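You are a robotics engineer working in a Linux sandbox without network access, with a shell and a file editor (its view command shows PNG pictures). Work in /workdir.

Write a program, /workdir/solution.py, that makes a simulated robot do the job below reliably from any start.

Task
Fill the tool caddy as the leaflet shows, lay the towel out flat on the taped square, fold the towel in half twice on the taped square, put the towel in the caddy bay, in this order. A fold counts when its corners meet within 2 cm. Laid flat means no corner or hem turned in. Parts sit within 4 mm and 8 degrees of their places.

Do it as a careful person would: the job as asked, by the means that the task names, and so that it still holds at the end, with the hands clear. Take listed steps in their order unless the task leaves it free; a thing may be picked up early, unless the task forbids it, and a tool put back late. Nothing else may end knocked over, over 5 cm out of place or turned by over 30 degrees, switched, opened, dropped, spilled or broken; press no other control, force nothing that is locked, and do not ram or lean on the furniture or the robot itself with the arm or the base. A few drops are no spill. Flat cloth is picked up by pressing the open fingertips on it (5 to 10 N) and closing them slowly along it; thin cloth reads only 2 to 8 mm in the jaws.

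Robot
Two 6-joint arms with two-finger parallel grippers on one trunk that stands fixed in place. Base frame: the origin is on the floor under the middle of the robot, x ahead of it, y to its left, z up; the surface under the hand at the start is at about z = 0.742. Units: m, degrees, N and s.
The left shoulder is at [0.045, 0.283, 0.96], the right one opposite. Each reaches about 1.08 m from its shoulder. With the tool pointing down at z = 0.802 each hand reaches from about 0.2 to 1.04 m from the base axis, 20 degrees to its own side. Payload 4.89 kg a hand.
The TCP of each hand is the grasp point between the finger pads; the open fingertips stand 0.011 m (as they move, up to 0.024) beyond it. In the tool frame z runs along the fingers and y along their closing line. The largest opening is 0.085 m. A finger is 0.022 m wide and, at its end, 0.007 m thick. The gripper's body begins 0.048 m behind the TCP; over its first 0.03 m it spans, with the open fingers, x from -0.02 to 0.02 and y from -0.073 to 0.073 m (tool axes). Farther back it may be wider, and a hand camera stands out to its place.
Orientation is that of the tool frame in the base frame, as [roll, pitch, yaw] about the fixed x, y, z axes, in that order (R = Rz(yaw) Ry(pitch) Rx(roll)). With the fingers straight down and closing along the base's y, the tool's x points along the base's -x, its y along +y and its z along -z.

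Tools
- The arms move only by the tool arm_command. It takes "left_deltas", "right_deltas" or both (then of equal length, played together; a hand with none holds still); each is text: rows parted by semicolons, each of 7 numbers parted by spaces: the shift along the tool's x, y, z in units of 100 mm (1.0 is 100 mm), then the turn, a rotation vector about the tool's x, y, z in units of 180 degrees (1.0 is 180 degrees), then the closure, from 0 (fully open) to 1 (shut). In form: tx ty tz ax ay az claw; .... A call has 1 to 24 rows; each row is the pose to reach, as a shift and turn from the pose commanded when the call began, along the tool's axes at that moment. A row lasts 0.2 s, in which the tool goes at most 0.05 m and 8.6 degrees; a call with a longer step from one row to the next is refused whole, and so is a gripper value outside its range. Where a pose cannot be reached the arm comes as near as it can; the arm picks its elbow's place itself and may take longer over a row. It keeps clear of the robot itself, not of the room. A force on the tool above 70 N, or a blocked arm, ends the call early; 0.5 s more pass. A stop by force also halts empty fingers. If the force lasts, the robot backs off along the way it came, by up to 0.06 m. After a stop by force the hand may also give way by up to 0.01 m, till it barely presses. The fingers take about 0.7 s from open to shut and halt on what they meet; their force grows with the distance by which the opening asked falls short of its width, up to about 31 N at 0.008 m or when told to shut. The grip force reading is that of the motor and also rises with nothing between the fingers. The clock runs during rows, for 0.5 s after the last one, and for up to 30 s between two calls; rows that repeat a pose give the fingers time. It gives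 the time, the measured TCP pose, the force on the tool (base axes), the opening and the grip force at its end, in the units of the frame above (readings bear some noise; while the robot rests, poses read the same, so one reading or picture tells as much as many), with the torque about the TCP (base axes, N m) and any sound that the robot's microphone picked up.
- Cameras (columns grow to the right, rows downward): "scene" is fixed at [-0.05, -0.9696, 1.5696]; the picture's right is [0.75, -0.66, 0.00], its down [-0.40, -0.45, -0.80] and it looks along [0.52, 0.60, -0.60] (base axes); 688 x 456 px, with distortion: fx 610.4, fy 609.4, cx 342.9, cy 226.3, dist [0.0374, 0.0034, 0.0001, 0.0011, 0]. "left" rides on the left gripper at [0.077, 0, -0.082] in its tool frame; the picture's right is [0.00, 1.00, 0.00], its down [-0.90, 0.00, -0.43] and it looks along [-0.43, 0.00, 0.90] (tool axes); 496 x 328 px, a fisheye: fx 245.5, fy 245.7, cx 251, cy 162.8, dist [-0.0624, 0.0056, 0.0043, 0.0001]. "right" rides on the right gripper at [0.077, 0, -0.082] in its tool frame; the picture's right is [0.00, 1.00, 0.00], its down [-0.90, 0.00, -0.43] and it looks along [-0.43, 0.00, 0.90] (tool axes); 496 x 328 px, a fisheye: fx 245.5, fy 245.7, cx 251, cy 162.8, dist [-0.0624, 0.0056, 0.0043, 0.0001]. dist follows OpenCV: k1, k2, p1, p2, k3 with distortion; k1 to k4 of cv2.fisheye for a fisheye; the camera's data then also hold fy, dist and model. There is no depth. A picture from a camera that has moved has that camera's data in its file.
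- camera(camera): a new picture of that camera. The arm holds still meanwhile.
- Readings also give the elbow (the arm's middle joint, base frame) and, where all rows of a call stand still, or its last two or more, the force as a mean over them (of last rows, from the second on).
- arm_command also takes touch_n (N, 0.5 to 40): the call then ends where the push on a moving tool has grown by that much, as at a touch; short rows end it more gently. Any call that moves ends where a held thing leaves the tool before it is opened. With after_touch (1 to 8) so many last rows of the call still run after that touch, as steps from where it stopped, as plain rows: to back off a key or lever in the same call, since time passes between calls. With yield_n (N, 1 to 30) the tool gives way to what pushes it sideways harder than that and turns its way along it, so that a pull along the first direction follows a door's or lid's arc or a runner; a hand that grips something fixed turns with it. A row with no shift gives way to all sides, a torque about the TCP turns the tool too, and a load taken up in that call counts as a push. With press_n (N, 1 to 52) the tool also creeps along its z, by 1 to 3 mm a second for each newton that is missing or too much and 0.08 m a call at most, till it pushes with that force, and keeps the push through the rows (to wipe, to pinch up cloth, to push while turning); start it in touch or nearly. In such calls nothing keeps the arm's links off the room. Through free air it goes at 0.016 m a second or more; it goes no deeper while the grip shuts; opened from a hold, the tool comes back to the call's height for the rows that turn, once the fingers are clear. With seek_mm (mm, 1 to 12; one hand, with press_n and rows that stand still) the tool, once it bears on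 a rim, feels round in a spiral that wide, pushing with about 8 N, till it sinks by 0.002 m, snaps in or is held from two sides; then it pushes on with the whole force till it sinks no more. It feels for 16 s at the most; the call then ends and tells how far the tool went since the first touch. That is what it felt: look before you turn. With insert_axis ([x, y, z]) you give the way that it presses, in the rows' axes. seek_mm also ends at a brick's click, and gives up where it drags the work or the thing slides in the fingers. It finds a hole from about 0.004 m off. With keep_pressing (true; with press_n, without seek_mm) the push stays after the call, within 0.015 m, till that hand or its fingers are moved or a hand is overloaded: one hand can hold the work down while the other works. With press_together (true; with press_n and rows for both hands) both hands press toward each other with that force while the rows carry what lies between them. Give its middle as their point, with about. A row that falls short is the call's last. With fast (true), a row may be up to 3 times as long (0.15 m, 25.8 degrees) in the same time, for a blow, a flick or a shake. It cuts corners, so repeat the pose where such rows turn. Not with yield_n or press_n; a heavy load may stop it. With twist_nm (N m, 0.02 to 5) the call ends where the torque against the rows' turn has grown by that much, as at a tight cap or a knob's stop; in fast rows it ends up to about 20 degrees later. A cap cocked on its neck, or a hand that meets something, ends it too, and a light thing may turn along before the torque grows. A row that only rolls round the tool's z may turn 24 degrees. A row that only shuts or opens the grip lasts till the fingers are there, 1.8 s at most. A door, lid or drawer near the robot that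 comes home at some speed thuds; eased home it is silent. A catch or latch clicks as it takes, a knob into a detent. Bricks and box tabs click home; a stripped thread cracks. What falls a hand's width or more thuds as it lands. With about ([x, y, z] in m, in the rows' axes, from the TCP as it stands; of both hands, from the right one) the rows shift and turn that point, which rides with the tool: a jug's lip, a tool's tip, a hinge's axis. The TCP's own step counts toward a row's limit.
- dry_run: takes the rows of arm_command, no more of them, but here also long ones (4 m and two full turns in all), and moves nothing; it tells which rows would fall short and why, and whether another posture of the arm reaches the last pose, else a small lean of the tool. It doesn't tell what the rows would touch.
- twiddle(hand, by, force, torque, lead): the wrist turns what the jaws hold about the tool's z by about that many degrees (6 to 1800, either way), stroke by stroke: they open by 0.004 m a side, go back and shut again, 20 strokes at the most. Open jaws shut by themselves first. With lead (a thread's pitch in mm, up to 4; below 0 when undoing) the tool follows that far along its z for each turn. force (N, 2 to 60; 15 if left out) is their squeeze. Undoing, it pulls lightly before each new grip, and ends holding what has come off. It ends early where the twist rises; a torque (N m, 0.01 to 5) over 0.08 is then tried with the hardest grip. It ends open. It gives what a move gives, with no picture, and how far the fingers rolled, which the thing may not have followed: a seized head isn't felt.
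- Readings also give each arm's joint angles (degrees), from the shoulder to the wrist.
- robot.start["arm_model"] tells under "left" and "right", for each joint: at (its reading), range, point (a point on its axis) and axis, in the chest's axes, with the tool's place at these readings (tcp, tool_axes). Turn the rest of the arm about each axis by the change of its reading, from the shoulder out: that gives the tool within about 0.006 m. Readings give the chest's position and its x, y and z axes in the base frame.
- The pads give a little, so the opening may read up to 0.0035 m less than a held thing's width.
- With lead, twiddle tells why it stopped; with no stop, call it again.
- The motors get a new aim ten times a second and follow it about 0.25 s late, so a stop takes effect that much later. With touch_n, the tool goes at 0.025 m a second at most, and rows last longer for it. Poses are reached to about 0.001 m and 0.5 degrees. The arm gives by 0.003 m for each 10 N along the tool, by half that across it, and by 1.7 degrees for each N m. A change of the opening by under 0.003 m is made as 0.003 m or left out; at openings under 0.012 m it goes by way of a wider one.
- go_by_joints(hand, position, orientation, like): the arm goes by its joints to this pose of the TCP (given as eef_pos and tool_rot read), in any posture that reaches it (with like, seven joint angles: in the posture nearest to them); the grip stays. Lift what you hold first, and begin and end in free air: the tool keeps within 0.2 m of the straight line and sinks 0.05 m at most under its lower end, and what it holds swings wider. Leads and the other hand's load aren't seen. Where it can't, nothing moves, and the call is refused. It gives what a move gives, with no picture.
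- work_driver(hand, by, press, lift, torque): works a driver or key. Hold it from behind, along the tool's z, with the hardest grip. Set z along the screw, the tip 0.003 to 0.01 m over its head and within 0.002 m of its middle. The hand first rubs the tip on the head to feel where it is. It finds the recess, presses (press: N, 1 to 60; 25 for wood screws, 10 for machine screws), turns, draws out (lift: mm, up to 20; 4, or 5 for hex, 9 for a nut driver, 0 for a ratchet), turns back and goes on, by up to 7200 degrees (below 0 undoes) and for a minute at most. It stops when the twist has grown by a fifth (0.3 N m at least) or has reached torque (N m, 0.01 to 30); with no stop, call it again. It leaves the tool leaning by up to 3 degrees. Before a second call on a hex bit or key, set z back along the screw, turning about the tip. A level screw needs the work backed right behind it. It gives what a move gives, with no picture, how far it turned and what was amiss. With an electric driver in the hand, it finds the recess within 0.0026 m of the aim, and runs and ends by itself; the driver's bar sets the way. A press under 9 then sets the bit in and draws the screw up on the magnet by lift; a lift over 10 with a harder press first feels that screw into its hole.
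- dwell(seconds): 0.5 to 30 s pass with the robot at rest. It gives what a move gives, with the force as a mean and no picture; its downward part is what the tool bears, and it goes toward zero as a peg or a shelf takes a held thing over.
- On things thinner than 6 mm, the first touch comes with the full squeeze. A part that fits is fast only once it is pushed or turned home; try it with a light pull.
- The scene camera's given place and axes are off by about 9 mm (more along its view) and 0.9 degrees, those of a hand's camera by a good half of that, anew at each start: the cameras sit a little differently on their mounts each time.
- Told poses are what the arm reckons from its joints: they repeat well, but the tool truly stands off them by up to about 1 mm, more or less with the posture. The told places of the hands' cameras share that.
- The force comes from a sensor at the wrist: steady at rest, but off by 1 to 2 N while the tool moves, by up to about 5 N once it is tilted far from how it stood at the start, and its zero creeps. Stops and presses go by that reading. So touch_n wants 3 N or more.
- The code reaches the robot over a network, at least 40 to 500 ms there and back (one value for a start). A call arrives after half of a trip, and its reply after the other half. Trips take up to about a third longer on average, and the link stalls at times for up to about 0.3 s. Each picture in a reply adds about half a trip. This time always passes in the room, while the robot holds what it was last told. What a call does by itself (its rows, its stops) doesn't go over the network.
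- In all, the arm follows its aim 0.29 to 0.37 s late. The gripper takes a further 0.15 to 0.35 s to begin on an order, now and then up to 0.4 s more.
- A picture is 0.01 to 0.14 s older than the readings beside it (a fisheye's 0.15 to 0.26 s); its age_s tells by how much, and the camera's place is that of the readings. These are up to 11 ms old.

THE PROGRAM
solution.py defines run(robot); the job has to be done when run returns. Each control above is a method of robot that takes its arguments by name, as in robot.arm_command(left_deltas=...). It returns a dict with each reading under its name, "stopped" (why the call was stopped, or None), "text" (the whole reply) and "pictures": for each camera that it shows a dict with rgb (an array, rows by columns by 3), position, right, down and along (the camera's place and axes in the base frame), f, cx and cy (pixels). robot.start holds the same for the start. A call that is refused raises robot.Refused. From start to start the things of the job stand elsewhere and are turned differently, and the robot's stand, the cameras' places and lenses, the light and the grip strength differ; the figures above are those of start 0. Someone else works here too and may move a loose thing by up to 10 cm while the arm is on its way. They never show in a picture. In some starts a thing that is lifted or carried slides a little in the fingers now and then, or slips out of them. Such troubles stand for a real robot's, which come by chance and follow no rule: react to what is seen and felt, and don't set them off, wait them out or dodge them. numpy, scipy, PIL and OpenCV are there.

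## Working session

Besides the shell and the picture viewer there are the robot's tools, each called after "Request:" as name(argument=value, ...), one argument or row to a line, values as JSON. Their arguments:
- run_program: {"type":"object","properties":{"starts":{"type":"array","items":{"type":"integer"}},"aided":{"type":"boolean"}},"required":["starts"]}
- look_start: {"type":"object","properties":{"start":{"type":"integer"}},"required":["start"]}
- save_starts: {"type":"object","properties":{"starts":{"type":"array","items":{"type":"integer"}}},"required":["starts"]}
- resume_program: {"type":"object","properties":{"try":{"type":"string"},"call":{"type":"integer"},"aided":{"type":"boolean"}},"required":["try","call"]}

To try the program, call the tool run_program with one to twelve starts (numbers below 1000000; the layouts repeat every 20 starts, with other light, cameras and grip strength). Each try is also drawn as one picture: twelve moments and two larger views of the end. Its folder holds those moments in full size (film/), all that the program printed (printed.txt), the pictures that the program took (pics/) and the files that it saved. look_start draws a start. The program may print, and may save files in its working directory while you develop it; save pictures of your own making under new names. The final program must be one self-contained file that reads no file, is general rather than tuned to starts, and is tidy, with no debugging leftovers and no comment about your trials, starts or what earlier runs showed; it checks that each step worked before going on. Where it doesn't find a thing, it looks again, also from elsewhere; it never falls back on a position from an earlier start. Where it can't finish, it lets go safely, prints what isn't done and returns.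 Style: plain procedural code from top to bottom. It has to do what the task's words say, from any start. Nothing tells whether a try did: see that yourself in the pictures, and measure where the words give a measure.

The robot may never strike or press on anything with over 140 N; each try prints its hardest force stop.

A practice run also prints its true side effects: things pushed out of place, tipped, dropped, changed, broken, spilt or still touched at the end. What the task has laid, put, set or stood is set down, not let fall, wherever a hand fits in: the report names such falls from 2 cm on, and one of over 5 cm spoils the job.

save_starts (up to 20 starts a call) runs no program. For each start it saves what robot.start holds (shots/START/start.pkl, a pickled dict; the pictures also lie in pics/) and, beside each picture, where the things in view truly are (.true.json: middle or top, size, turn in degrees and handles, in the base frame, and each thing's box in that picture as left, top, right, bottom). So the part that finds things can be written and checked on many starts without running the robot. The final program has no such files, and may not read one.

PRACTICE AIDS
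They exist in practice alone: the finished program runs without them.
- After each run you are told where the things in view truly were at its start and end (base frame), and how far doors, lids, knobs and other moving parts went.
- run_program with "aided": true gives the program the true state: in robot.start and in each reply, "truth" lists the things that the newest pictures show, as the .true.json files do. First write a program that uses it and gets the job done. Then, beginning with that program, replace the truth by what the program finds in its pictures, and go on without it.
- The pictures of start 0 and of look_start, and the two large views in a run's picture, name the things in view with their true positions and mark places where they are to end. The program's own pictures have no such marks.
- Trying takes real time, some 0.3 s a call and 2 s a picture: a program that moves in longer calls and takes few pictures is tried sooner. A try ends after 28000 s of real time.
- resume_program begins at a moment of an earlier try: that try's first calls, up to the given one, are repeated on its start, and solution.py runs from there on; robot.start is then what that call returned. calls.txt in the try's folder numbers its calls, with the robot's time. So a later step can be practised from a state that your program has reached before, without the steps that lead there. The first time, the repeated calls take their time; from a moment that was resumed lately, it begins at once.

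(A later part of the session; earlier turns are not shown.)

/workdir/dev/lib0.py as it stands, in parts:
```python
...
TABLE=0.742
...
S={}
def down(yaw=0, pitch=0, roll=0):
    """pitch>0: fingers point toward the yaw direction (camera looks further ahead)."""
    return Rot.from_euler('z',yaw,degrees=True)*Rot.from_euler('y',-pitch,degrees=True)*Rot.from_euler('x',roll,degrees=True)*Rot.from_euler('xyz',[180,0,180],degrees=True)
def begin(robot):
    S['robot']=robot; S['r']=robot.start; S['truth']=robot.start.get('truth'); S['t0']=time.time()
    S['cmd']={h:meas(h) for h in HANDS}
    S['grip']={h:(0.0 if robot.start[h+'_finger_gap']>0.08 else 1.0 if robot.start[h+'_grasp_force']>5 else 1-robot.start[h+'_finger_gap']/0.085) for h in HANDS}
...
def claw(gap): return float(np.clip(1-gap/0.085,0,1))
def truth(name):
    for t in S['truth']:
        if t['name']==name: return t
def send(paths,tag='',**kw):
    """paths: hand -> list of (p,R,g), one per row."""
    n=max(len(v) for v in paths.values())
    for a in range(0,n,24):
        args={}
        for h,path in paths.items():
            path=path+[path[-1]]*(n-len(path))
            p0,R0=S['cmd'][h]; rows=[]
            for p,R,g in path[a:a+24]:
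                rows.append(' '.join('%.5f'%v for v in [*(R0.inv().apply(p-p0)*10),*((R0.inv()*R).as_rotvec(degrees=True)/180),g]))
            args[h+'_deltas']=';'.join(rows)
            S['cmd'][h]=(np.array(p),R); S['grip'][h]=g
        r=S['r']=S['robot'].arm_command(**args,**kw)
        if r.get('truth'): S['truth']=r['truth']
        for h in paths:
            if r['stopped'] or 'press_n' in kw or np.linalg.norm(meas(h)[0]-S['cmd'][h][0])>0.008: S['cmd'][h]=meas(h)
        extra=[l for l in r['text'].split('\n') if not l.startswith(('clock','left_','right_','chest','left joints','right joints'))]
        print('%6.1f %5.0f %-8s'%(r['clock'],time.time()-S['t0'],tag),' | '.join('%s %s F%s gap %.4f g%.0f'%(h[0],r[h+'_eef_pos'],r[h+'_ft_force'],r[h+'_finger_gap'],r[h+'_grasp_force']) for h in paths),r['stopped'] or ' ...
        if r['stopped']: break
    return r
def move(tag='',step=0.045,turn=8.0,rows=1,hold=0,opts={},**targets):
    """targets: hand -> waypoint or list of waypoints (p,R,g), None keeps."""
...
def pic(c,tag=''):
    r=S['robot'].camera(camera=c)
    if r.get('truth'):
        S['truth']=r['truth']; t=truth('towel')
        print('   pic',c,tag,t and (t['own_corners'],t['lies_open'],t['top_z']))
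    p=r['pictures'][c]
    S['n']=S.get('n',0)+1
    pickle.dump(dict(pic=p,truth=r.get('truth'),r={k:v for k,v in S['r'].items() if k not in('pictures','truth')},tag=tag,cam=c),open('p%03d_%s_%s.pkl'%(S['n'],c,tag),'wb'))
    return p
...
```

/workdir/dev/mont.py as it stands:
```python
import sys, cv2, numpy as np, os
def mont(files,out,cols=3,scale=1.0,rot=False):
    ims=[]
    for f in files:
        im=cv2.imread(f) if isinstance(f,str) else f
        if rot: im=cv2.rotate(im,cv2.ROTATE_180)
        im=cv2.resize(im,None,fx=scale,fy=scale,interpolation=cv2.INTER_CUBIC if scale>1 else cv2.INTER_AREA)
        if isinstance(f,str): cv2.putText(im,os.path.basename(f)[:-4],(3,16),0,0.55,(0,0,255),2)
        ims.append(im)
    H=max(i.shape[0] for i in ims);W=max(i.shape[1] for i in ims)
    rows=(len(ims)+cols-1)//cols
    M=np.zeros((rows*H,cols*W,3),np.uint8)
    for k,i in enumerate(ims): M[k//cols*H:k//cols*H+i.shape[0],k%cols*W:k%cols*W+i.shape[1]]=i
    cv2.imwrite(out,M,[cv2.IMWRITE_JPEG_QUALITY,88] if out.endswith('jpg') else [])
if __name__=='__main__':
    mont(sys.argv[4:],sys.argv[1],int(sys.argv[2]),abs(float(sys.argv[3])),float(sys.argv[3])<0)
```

Request:
run_program(
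  starts=[0,1,4,6],
  aided=true,
)

```text
start 0: the program ran to its end; ended at 24 s after 17 calls; force stops 0; side effects: none; picture: runs/003_start0/film.png
truly, at the start (base frame, m): tool caddy middle [0.571, -0.225, 0.756], turned -93.0 degrees; agate mortar middle [0.483, -0.424, 0.761], turned -94.0 degrees; brass sieve middle [0.556, -0.428, 0.76], turned -94.0 degrees; agate pestle middle [0.613, -0.432, 0.783], turned -94.0 degrees; powder brush middle [0.664, -0.436, 0.797], turned -94.0 degrees; micro spatula middle [0.715, -0.439, 0.802], turned -94.0 degrees; towel middle [0.616, 0.095, 0.76], its own corners [[0.59, 0.02, 0.743], [0.549, 0.111, 0.743], [0.603, 0.226, 0.743], [0.725, 0.074, 0.743]], 30% lying open; taped square top [0.65, 0.16, 0.742], turned -90.0 degrees; caddy bay top [0.534, -0.223, 0.746], turned -93.0 degrees; grinding kit leaflet middle [0.891, -0.361, 0.875], turned -95.0 degrees; white drying tray middle [0.595, -0.431, 0.754], turned -94.0 degrees
truly, at the end (base frame, m): tool caddy middle [0.571, -0.225, 0.756], turned -93.0 degrees; agate mortar middle [0.483, -0.424, 0.761], turned -94.0 degrees; brass sieve middle [0.556, -0.428, 0.76], turned -94.0 degrees; agate pestle middle [0.613, -0.432, 0.783], turned -94.0 degrees; powder brush middle [0.664, -0.436, 0.797], turned -94.0 degrees; micro spatula middle [0.715, -0.439, 0.802], turned -94.0 degrees; towel middle [0.616, 0.094, 0.759], its own corners [[0.59, 0.02, 0.743], [0.549, 0.111, 0.743], [0.605, 0.21, 0.743], [0.725, 0.074, 0.743]], 30% lying open; taped square top [0.65, 0.16, 0.742], turned -90.0 degrees; caddy bay top [0.534, -0.223, 0.746], turned -93.0 degrees; grinding kit leaflet middle [0.891, -0.361, 0.875], turned -95.0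 degrees; white drying tray middle [0.595, -0.431, 0.754], turned -94.0 degrees
corner 2 [0.603 0.226 0.743] [ 0.09875158 -0.99511212  0.        ]
   1.4     3 over     l [0.6056, 0.2012, 0.8423] F[0.1, -0.1, 0.8] gap 0.0356 g0  
   pic left over ([[0.59, 0.02, 0.743], [0.549, 0.111, 0.743], [0.603, 0.226, 0.743], [0.725, 0.074, 0.743]], 0.3, 0.792)
   2.6     7 low      l [0.6052, 0.2011, 0.7771] F[0.1, -0.2, 0.7] gap 0.0356 g0  
   4.1    13 touch    l [0.6062, 0.2012, 0.7675] F[0.0, 0.3, 2.4] gap 0.0356 g0 stopped in row 4 (left hand): the force on the tool changed by as much as was asked; the commanded pose now lies on the row's line, as far along as the tool got ["stopped in row 4 (left hand): the force on the tool changed by as much as was asked; the commanded pose now lies on the row's line, as far along as the tool got"]
   pic left touch ([[0.59, 0.02, 0.743], [0.549, 0.111, 0.743], [0.604, 0.226, 0.742], [0.725, 0.074, 0.743]], 0.3, 0.792)
  13.3    63 pinch    l [0.6061, 0.2013, 0.7681] F[-0.7, -0.2, 7.4] gap 0.0011 g0  
   pic left pinched ([[0.59, 0.02, 0.743], [0.549, 0.111, 0.743], [0.605, 0.209, 0.742], [0.725, 0.074, 0.743]], 0.29, 0.792)
  15.3    72 lift     l [0.6052, 0.201, 0.8153] F[0.3, -0.2, 0.1] gap 0.0000 g25  
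   pic left lifted ([[0.59, 0.02, 0.743], [0.549, 0.111, 0.743], [0.605, 0.21, 0.743], [0.725, 0.074, 0.743]], 0.3, 0.792)
  18.9    79 hang     l [0.6506, 0.1098, 1.2899] F[0.0, -0.3, 0.0] gap 0.0000 g25 | r [0.6501, -0.2199, 1.0728] F[-1.7, 3.6, 1.6] gap 0.0853 g0  
   pic right hang ([[0.59, 0.02, 0.743], [0.549, 0.111, 0.743], [0.605, 0.21, 0.743], [0.725, 0.074, 0.743]], 0.3, 0.792)
   pic left hang ([[0.59, 0.02, 0.743], [0.549, 0.111, 0.743], [0.605, 0.21, 0.743], [0.725, 0.074, 0.743]], 0.3, 0.792)
  21.4    88 turn     l [0.6505, 0.1102, 1.2896] F[0.5, 0.0, 0.1] gap 0.0000 g25  
   pic right hang60 ([[0.59, 0.02, 0.743], [0.549, 0.111, 0.743], [0.605, 0.21, 0.743], [0.725, 0.074, 0.743]], 0.3, 0.792)
  23.8    93 turn     l [0.6506, 0.1101, 1.2901] F[0.2, -0.2, -0.1] gap 0.0000 g25  
   pic right hang120 ([[0.59, 0.02, 0.743], [0.549, 0.111, 0.743], [0.605, 0.21, 0.743], [0.725, 0.074, 0.743]], 0.3, 0.792)
   pic scene hang120 ([[0.59, 0.02, 0.743], [0.549, 0.111, 0.743], [0.605, 0.21, 0.743], [0.725, 0.074, 0.743]], 0.3, 0.792)

start 1: the program ran to its end; ended at 28 s after 17 calls; force stops 0; side effects: none; picture: runs/003_start1/film.png
truly, at the start (base frame, m): tool caddy middle [0.624, -0.077, 0.756], turned -93.0 degrees; agate mortar middle [0.478, -0.285, 0.761], turned -90.0 degrees; brass sieve middle [0.551, -0.286, 0.76], turned -90.0 degrees; agate pestle middle [0.609, -0.286, 0.783], turned -90.0 degrees; powder brush middle [0.66, -0.286, 0.797], turned -90.0 degrees; micro spatula middle [0.711, -0.286, 0.802], turned -90.0 degrees; towel middle [0.535, 0.241, 0.759], its own corners [[0.491, 0.153, 0.743], [0.51, 0.292, 0.751], [0.501, 0.405, 0.743], [0.678, 0.206, 0.743]], 36% lying open; taped square top [0.65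, 0.31, 0.742], turned -90.0 degrees; caddy bay top [0.588, -0.075, 0.746], turned -93.0 degrees; white drying tray middle [0.591, -0.286, 0.754], turned -90.0 degrees; grinding kit leaflet middle [0.919, -0.189, 0.875], turned -88.0 degrees
truly, at the end (base frame, m): tool caddy middle [0.624, -0.077, 0.756], turned -93.0 degrees; agate mortar middle [0.478, -0.285, 0.761], turned -90.0 degrees; brass sieve middle [0.551, -0.286, 0.76], turned -90.0 degrees; agate pestle middle [0.609, -0.286, 0.783], turned -90.0 degrees; powder brush middle [0.66, -0.286, 0.797], turned -90.0 degrees; micro spatula middle [0.711, -0.286, 0.802], turned -90.0 degrees; towel middle [0.534, 0.244, 0.758], its own corners [[0.491, 0.153, 0.743], [0.507, 0.295, 0.751], [0.5, 0.411, 0.743], [0.679, 0.208, 0.743]], 37% lying open; taped square top [0.65, 0.31, 0.742], turned -90.0 degrees; caddy bay top [0.588, -0.075, 0.746], turned -93.0 degrees; grinding kit leaflet middle [0.919, -0.189, 0.875], turned -88.0 degrees; white drying tray middle [0.591, -0.286, 0.754], turned -90.0 degrees
corner 2 [0.501 0.405 0.743] [ 0.20300045 -0.97917864  0.        ]
   1.9     3 over     l [0.5063, 0.3807, 0.8423] F[0.1, -1.0, 0.2] gap 0.0351 g0  
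   pic left over ([[0.491, 0.153, 0.743], [0.51, 0.292, 0.751], [0.501, 0.405, 0.743], [0.678, 0.206, 0.743]], 0.36, 0.799)
   4.0     7 low      l [0.5068, 0.3804, 0.7777] F[0.8, -0.4, -0.2] gap 0.0351 g0  
   5.9    13 touch    l [0.5068, 0.3804, 0.7667] F[0.1, -0.7, 2.1] gap 0.0351 g0 stopped in row 5 (left hand): the force on the tool changed by as much as was asked; the commanded pose now lies on the row's line, as far along as the tool got ["stopped in row 5 (left hand): the force on the tool changed by as much as was asked; the commanded pose now lies on the row's line, as far along as the tool got"]
   pic left touch ([[0.491, 0.153, 0.743], [0.51, 0.292, 0.751], [0.501, 0.406, 0.743], [0.678, 0.206, 0.743]], 0.36, 0.799)
  12.0    43 pinch    l [0.5059, 0.3803, 0.7675] F[0.4, -0.4, 5.9] gap 0.0000 g18  
   pic left pinched ([[0.491, 0.153, 0.743], [0.507, 0.295, 0.751], [0.5, 0.385, 0.743], [0.679, 0.208, 0.743]], 0.36, 0.799)
  14.3    56 lift     l [0.5059, 0.3801, 0.8153] F[1.1, -0.4, -0.6] gap 0.0000 g20  
   pic left lifted ([[0.491, 0.153, 0.743], [0.507, 0.295, 0.751], [0.5, 0.411, 0.743], [0.679, 0.208, 0.743]], 0.37, 0.799)
  19.0    66 hang     l [0.6534, 0.2595, 1.2893] F[-0.2, -0.5, 0.0] gap 0.0000 g19 | r [0.6501, -0.0702, 1.0723] F[1.3, -0.6, -0.6] gap 0.0852 g0  
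   pic right hang ([[0.491, 0.153, 0.743], [0.507, 0.295, 0.751], [0.5, 0.411, 0.743], [0.679, 0.208, 0.743]], 0.37, 0.799)
   pic left hang ([[0.491, 0.153, 0.743], [0.507, 0.295, 0.751], [0.5, 0.411, 0.743], [0.679, 0.208, 0.743]], 0.37, 0.799)
  22.9    77 turn     l [0.6534, 0.2596, 1.2891] F[0.1, -0.9, 0.0] gap 0.0000 g19  
   pic right hang60 ([[0.491, 0.153, 0.743], [0.507, 0.295, 0.751], [0.5, 0.411, 0.743], [0.679, 0.208, 0.743]], 0.37, 0.799)
  26.2    83 turn     l [0.6532, 0.2596, 1.2893] F[0.5, -1.5, 0.3] gap 0.0000 g19  
   pic right hang120 ([[0.491, 0.153, 0.743], [0.507, 0.295, 0.751], [0.5, 0.411, 0.743], [0.679, 0.208, 0.743]], 0.37, 0.799)
   pic scene hang120 ([[0.491, 0.153, 0.743], [0.507, 0.295, 0.751], [0.5, 0.411, 0.743], [0.679, 0.208, 0.743]], 0.37, 0.799)

start 4: the program ran to its end; ended at 30 s after 17 calls; force stops 0; side effects: none; picture: runs/003_start4/film.png
truly, at the start (base frame, m): tool caddy middle [0.491, -0.206, 0.756], turned -103.0 degrees; agate mortar middle [0.377, -0.425, 0.761], turned -90.0 degrees; brass sieve middle [0.45, -0.425, 0.76], turned -90.0 degrees; agate pestle middle [0.508, -0.425, 0.783], turned -90.0 degrees; powder brush middle [0.559, -0.425, 0.797], turned -90.0 degrees; micro spatula middle [0.61, -0.425, 0.802], turned -90.0 degrees; towel middle [0.442, 0.036, 0.759], its own corners [[0.397, -0.03, 0.743], [0.421, 0.099, 0.753], [0.436, 0.19, 0.743], [0.553, -0.022, 0.743]], 32% lying open; taped square top [0.55, 0.16, 0.742], turned -90.0 degrees; caddy bay top [0.455, -0.198, 0.746], turned -103.0 degrees; grinding kit leaflet middle [0.807, -0.232, 0.875], turned -91.0 degrees; white drying tray middle [0.49, -0.425, 0.754], turned -90.0 degrees
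truly, at the end (base frame, m): tool caddy middle [0.491, -0.206, 0.756], turned -103.0 degrees; agate mortar middle [0.377, -0.425, 0.761], turned -90.0 degrees; brass sieve middle [0.45, -0.425, 0.76], turned -90.0 degrees; agate pestle middle [0.508, -0.425, 0.783], turned -90.0 degrees; powder brush middle [0.559, -0.425, 0.797], turned -90.0 degrees; micro spatula middle [0.61, -0.425, 0.802], turned -90.0 degrees; towel middle [0.441, 0.04, 0.758], its own corners [[0.397, -0.03, 0.743], [0.421, 0.099, 0.75], [0.434, 0.198, 0.743], [0.556, -0.021, 0.743]], 33% lying open; taped square top [0.55, 0.16, 0.742], turned -90.0 degrees; caddy bay top [0.455, -0.198, 0.746], turned -103.0 degrees; grinding kit leaflet middle [0.807, -0.232, 0.875], turned -91.0 degrees; white drying tray middle [0.49, -0.425, 0.754], turned -90.0 degrees
corner 2 [0.436 0.19  0.743] [ 0.0389315  -0.99924188  0.        ]
   2.3     3 over     l [0.4369, 0.1651, 0.842] F[0.4, 0.0, 0.6] gap 0.0353 g0  
   pic left over ([[0.397, -0.03, 0.743], [0.421, 0.099, 0.753], [0.436, 0.19, 0.743], [0.553, -0.022, 0.743]], 0.32, 0.794)
   4.3     9 low      l [0.4375, 0.165, 0.777] F[0.1, 0.0, 0.4] gap 0.0353 g0  
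   6.1    14 touch    l [0.4377, 0.1648, 0.7668] F[0.0, 0.1, 2.0] gap 0.0353 g0 stopped in row 5 (left hand): the force on the tool changed by as much as was asked; the commanded pose now lies on the row's line, as far along as the tool got ["stopped in row 5 (left hand): the force on the tool changed by as much as was asked; the commanded pose now lies on the row's line, as far along as the tool got"]
   pic left touch ([[0.397, -0.03, 0.743], [0.421, 0.099, 0.753], [0.437, 0.19, 0.743], [0.553, -0.022, 0.743]], 0.32, 0.794)
  14.9    61 pinch    l [0.4374, 0.1646, 0.7671] F[-0.5, -0.7, 11.7] gap 0.0000 g0  
   pic left pinched ([[0.397, -0.03, 0.743], [0.421, 0.1, 0.75], [0.437, 0.177, 0.743], [0.555, -0.022, 0.743]], 0.32, 0.794)
  17.1    72 lift     l [0.4373, 0.1643, 0.8154] F[0.2, 0.0, -0.3] gap 0.0000 g0  
   pic left lifted ([[0.397, -0.03, 0.743], [0.421, 0.099, 0.75], [0.434, 0.198, 0.743], [0.556, -0.021, 0.743]], 0.33, 0.794)
  21.6    80 hang     l [0.5527, 0.1082, 1.2885] F[-0.1, -0.4, 0.0] gap 0.0000 g0 | r [0.5505, -0.2203, 1.0718] F[4.3, -2.0, -0.2] gap 0.0853 g0  
   pic right hang ([[0.397, -0.03, 0.743], [0.421, 0.099, 0.75], [0.434, 0.198, 0.743], [0.556, -0.021, 0.743]], 0.33, 0.794)
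   pic left hang ([[0.397, -0.03, 0.743], [0.421, 0.099, 0.75], [0.434, 0.198, 0.743], [0.556, -0.021, 0.743]], 0.33, 0.794)
  25.4    91 turn     l [0.5528, 0.1082, 1.2885] F[0.3, -0.3, -0.6] gap 0.0000 g0  
   pic right hang60 ([[0.397, -0.03, 0.743], [0.421, 0.099, 0.75], [0.434, 0.198, 0.743], [0.556, -0.021, 0.743]], 0.33, 0.794)
  28.6    97 turn     l [0.5532, 0.1078, 1.2887] F[-0.1, -0.3, -0.2] gap 0.0000 g0  
   pic right hang120 ([[0.397, -0.03, 0.743], [0.421, 0.099, 0.75], [0.434, 0.198, 0.743], [0.556, -0.021, 0.743]], 0.33, 0.794)
   pic scene hang120 ([[0.397, -0.03, 0.743], [0.421, 0.099, 0.75], [0.434, 0.198, 0.743], [0.556, -0.021, 0.743]], 0.33, 0.794)

start 6: the program ran to its end; ended at 25 s after 17 calls; force stops 0; side effects: gk towel is still touched; picture: runs/003_start6/film.png
truly, at the start (base frame, m): tool caddy middle [0.627, -0.119, 0.756], turned -92.0 degrees; agate mortar middle [0.485, -0.328, 0.761], turned -91.0 degrees; brass sieve middle [0.558, -0.329, 0.76], turned -91.0 degrees; agate pestle middle [0.616, -0.329, 0.783], turned -91.0 degrees; powder brush middle [0.667, -0.33, 0.797], turned -91.0 degrees; micro spatula middle [0.718, -0.33, 0.802], turned -91.0 degrees; towel middle [0.572, 0.261, 0.759], its own corners [[0.525, 0.195, 0.743], [0.511, 0.3, 0.743], [0.59, 0.402, 0.743], [0.658, 0.211, 0.743]], 32% lying open; taped square top [0.65, 0.26, 0.742], turned -90.0 degrees; caddy bay top [0.591, -0.117, 0.746], turned -92.0 degrees; white drying tray middle [0.598, -0.329, 0.754], turned -91.0 degrees; grinding kit leaflet middle [0.914, -0.254, 0.875], turned -93.0 degrees
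truly, at the end (base frame, m): tool caddy middle [0.627, -0.119, 0.756], turned -92.0 degrees; agate mortar middle [0.485, -0.328, 0.761], turned -91.0 degrees; brass sieve middle [0.558, -0.329, 0.76], turned -91.0 degrees; agate pestle middle [0.616, -0.329, 0.783], turned -91.0 degrees; powder brush middle [0.667, -0.33, 0.797], turned -91.0 degrees; micro spatula middle [0.718, -0.33, 0.802], turned -91.0 degrees; towel middle [0.64, 0.2, 1.084], its own corners [[0.638, 0.25, 0.881], [0.653, 0.233, 0.95], [0.666, 0.227, 1.24], [0.695, 0.193, 1.062]], 10% lying open; taped square top [0.65, 0.26, 0.742], turned -90.0 degrees; caddy bay top [0.591, -0.117, 0.746], turned -92.0 degrees; grinding kit leaflet middle [0.914, -0.254, 0.875], turned -93.0 degrees; white drying tray middle [0.598, -0.329, 0.754], turned -91.0 degrees
corner 2 [0.59  0.402 0.743] [-0.12663189 -0.99194978  0.        ]
   1.8     2 over     l [0.5868, 0.3773, 0.8423] F[0.3, -0.1, 0.0] gap 0.0352 g0  
   pic left over ([[0.525, 0.195, 0.743], [0.511, 0.3, 0.743], [0.59, 0.402, 0.743], [0.658, 0.211, 0.743]], 0.32, 0.791)
   3.5     7 low      l [0.5866, 0.3768, 0.7773] F[0.0, -0.4, 1.1] gap 0.0352 g0  
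   5.3    14 touch    l [0.5866, 0.3769, 0.7674] F[-0.3, -0.3, 1.7] gap 0.0352 g0 stopped in row 5 (left hand): the force on the tool changed by as much as was asked; the commanded pose now lies on the row's line, as far along as the tool got ["stopped in row 5 (left hand): the force on the tool changed by as much as was asked; the commanded pose now lies on the row's line, as far along as the tool got"]
   pic left touch ([[0.525, 0.195, 0.743], [0.511, 0.3, 0.743], [0.586, 0.409, 0.743], [0.658, 0.211, 0.743]], 0.32, 0.791)
  11.0    50 pinch    l [0.5876, 0.3774, 0.7681] F[-1.2, -0.1, 8.4] gap 0.0021 g40  
   pic left pinched ([[0.525, 0.195, 0.743], [0.511, 0.3, 0.743], [0.585, 0.392, 0.742], [0.659, 0.212, 0.743]], 0.31, 0.791)
  13.1    64 lift     l [0.5867, 0.377, 0.8149] F[-0.1, -0.3, -0.6] gap 0.0021 g40  
   pic left lifted ([[0.525, 0.195, 0.743], [0.511, 0.3, 0.743], [0.585, 0.39, 0.783], [0.683, 0.218, 0.743]], 0.32, 0.803)
  17.4    89 hang     l [0.6479, 0.2115, 1.2902] F[-0.6, -0.2, -0.9] gap 0.0021 g40 | r [0.6505, -0.1204, 1.072] F[1.8, 2.6, 4.5] gap 0.0851 g0  
   pic right hang ([[0.638, 0.171, 0.88], [0.64, 0.208, 0.95], [0.641, 0.227, 1.247], [0.64, 0.265, 1.063]], 0.11, 1.276)
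   pic left hang ([[0.617, 0.182, 0.881], [0.629, 0.213, 0.949], [0.642, 0.227, 1.247], [0.645, 0.262, 1.061]], 0.1, 1.276)
  20.8   110 turn     l [0.6487, 0.2119, 1.2894] F[0.3, 0.0, 0.0] gap 0.0021 g40  
   pic right hang60 ([[0.606, 0.223, 0.881], [0.635, 0.227, 0.95], [0.657, 0.226, 1.245], [0.689, 0.241, 1.061]], 0.1, 1.276)
  23.8   123 turn     l [0.6488, 0.2117, 1.2898] F[0.3, 0.4, -0.4] gap 0.0021 g40  
   pic right hang120 ([[0.65, 0.255, 0.882], [0.659, 0.234, 0.95], [0.666, 0.227, 1.24], [0.696, 0.187, 1.062]], 0.1, 1.276)
   pic scene hang120 ([[0.647, 0.25, 0.881], [0.658, 0.232, 0.95], [0.666, 0.227, 1.24], [0.697, 0.188, 1.062]], 0.1, 1.276)
```

```bash
cd /workdir; for s in 0 1 4 6; do stat -c '%y %n' runs/003_start$s/solution.py runs/003_start$s/film.png; done; ls runs/003_start0 runs/003_start0/pics | head -50; F=""; for s in 0 1 4 6; do F="$F $(ls runs/003_start$s/pics/*left.png | sed -n 2,5p)"; done; python3 dev/mont.py v/a.jpg 4 1 $F
```

```text
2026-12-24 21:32:34.962696686 +0000 runs/003_start0/solution.py
1970-01-01 00:00:00.000000000 +0000 runs/003_start0/film.png
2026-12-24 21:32:27.401423927 +0000 runs/003_start1/solution.py
1970-01-01 00:00:00.000000000 +0000 runs/003_start1/film.png
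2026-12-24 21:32:34.819543404 +0000 runs/003_start4/solution.py
1970-01-01 00:00:00.000000000 +0000 runs/003_start4/film.png
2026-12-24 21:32:35.626303051 +0000 runs/003_start6/solution.py
1970-01-01 00:00:00.000000000 +0000 runs/003_start6/film.png
runs/003_start0:
calls.txt
film
film.png
p001_left_over.pkl
p002_left_touch.pkl
p003_left_pinched.pkl
p004_left_lifted.pkl
p005_right_hang.pkl
p006_left_hang.pkl
p007_right_hang60.pkl
p008_right_hang120.pkl
p009_scene_hang120.pkl
pics
printed.txt
solution.py

runs/003_start0/pics:
000_left.json
000_left.png
000_right.json
000_right.png
000_scene.json
000_scene.png
002_left.json
002_left.png
005_left.json
005_left.png
008_left.json
008_left.png
010_left.json
010_left.png
013_right.json
013_right.png
014_left.json
014_left.png
016_right.json
016_right.png
018_right.json
018_right.png
019_scene.json
019_scene.png
```

View /workdir/v/a.jpg

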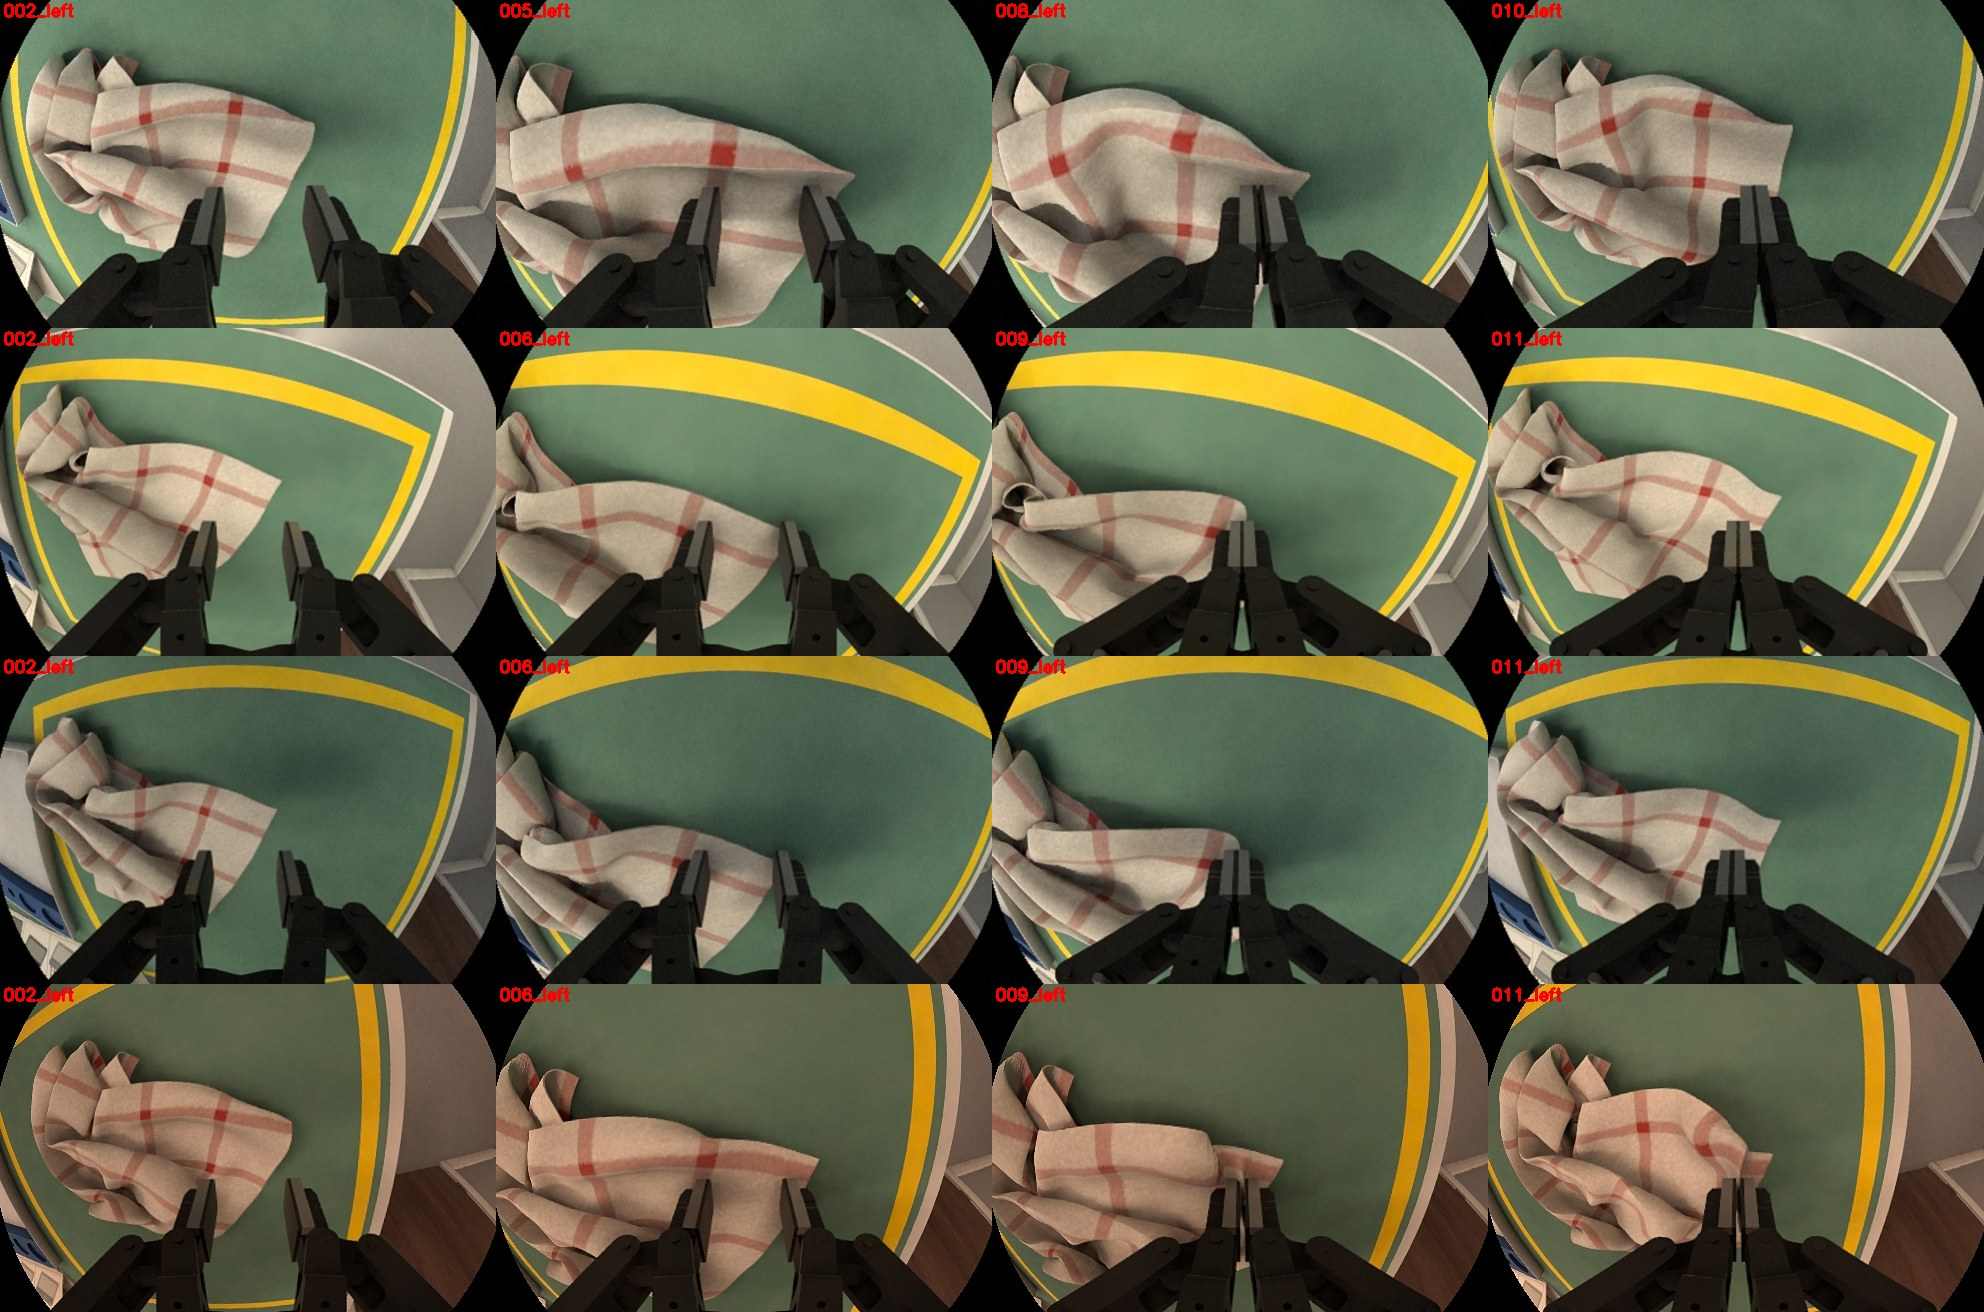

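```bash
cd /workdir; P=runs/003_start6/pics; ls $P | grep png | tail -5;  python3 dev/mont.py v/a.jpg 3 -1.3 $(ls $P/*.png | tail -5 | head -4)
```

```text
014_right.png
015_left.png
017_right.png
020_right.png
021_scene.png
```

View /workdir/v/a.jpg

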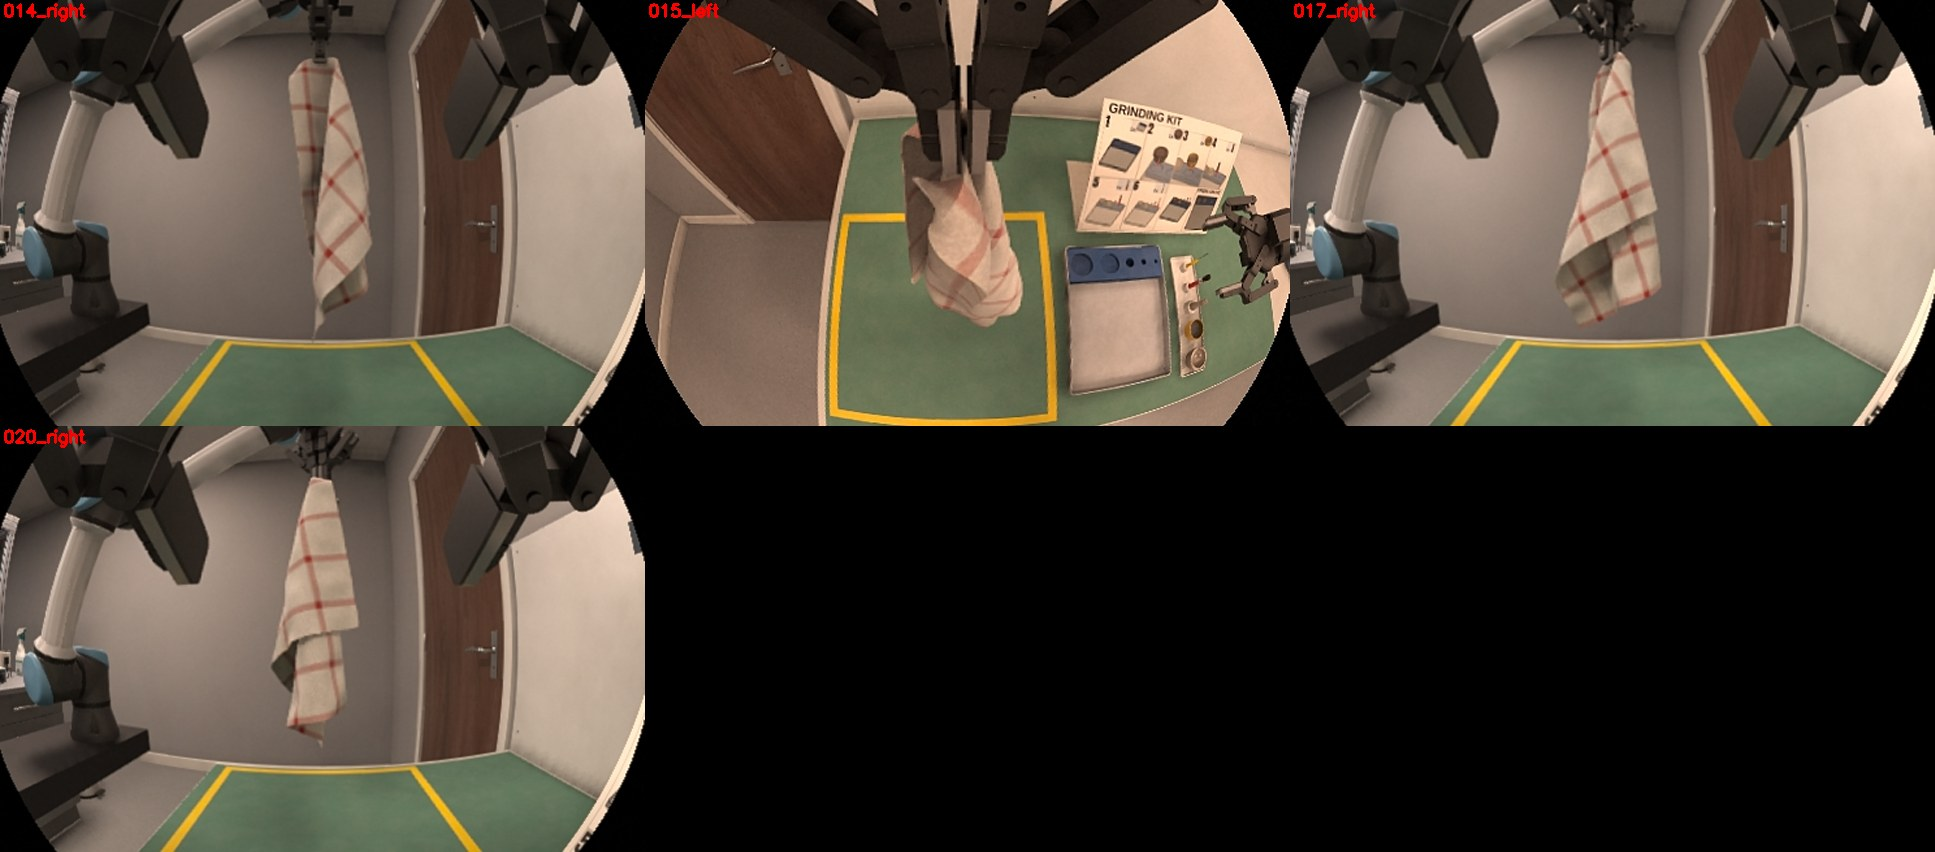

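```bash
cd /workdir; python3 - <<'EOF'
import pickle,json
d={}
for i in range(20):
    s=pickle.load(open(f'shots/{i}/start.pkl','rb')); d[i]=s['left_eef_pos']
json.dump(d,open('dev/starts.json','w'))
s=open('dev/lib0.py').read()
s=s.replace("def down(","""import builtins, json
def log(*a):
    with open('log.txt','a') as f: builtins.print(*a,file=f)
def which(robot):
    d=json.load(open('/workdir/dev/starts.json'))
    return int(min(d,key=lambda k:np.linalg.norm(np.array(d[k])-robot.start['left_eef_pos'])))
def down(""",1).replace("        print('%6.1f","        log('%6.1f").replace("        print('   pic'","        log('   pic'").replace("r['stopped'] or '',extra or '')","(r['stopped'] or '')[:60],[e[:150] for e in extra if e!=r['stopped']] or '')")
open('dev/lib0.py','w').write(s)
EOF
cat > solution.py <<'EOF'
import sys; sys.path.insert(0,'/workdir/dev')
from lib0 import *
#     open  force rows inset across
PAR={0:(0.050,7,1,0.040,0),1:(0.050,7,4,0.040,0),2:(0.065,7,1,0.048,0),3:(0.065,7,4,0.048,0),4:(0.085,7,1,0.058,0),5:(0.085,7,6,0.058,0),
     6:(0.050,10,3,0.040,0),7:(0.050,5,3,0.040,0),8:(0.045,7,3,0.035,1),9:(0.060,7,3,0.045,1),10:(0.060,7,3,0.015,0),11:(0.085,7,3,0.02,0)}
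def run(robot):
    begin(robot); op,F,rows,inset,across=PAR[which(robot)]
    for trial in range(2):
        t=truth('towel'); C=np.array(t['own_corners']); c=np.array(t['centre'])
        k=2; A=C[k]; u=(c-A)*[1,1,0]; u/=np.linalg.norm(u)
        u=Rot.from_euler('z',12,degrees=True).apply(u)
        yaw=np.degrees(np.arctan2(u[1],u[0]))-90+90*across; yaw=(yaw+90)%180-90
        g=A+u*inset; g[2]=TABLE+0.035
        move('over',left=[(g+0.06*Z,down(yaw),claw(op)),(g,)])
        g[2]=TABLE+0.005
        move('touch',left=(g,),step=0.005,opts=dict(touch_n=4))
        pic('left','touch')
        t0=S['r']['clock']; w0=time.time()
        r=move('pinch',left=(None,None,1.0),rows=rows,hold=0,opts=dict(press_n=F))
        t1=r['clock']-t0; w1=time.time()-w0
        pic('left','pinched')
        p=S['cmd']['left'][0]
        r2=move('lift',left=(p+0.05*Z-u*0.03,),step=0.02)
        pic('left','lifted')
        print(PAR[which(robot)],'gap',r['left_finger_gap'],r2['left_finger_gap'],r2['left_grasp_force'],'t %.1f real %.0f'%(t1,w1),truth('towel')['own_corners'][2], truth('towel')['top_z'])
        move('back',left=(p+0.004*Z-u*0.03,),step=0.02)
        move('open',left=(None,None,claw(0.04)))
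        move('up',left=(p+0.08*Z-u*0.03,))
        pic('left','released')
EOF
```

```text
(no output)
```

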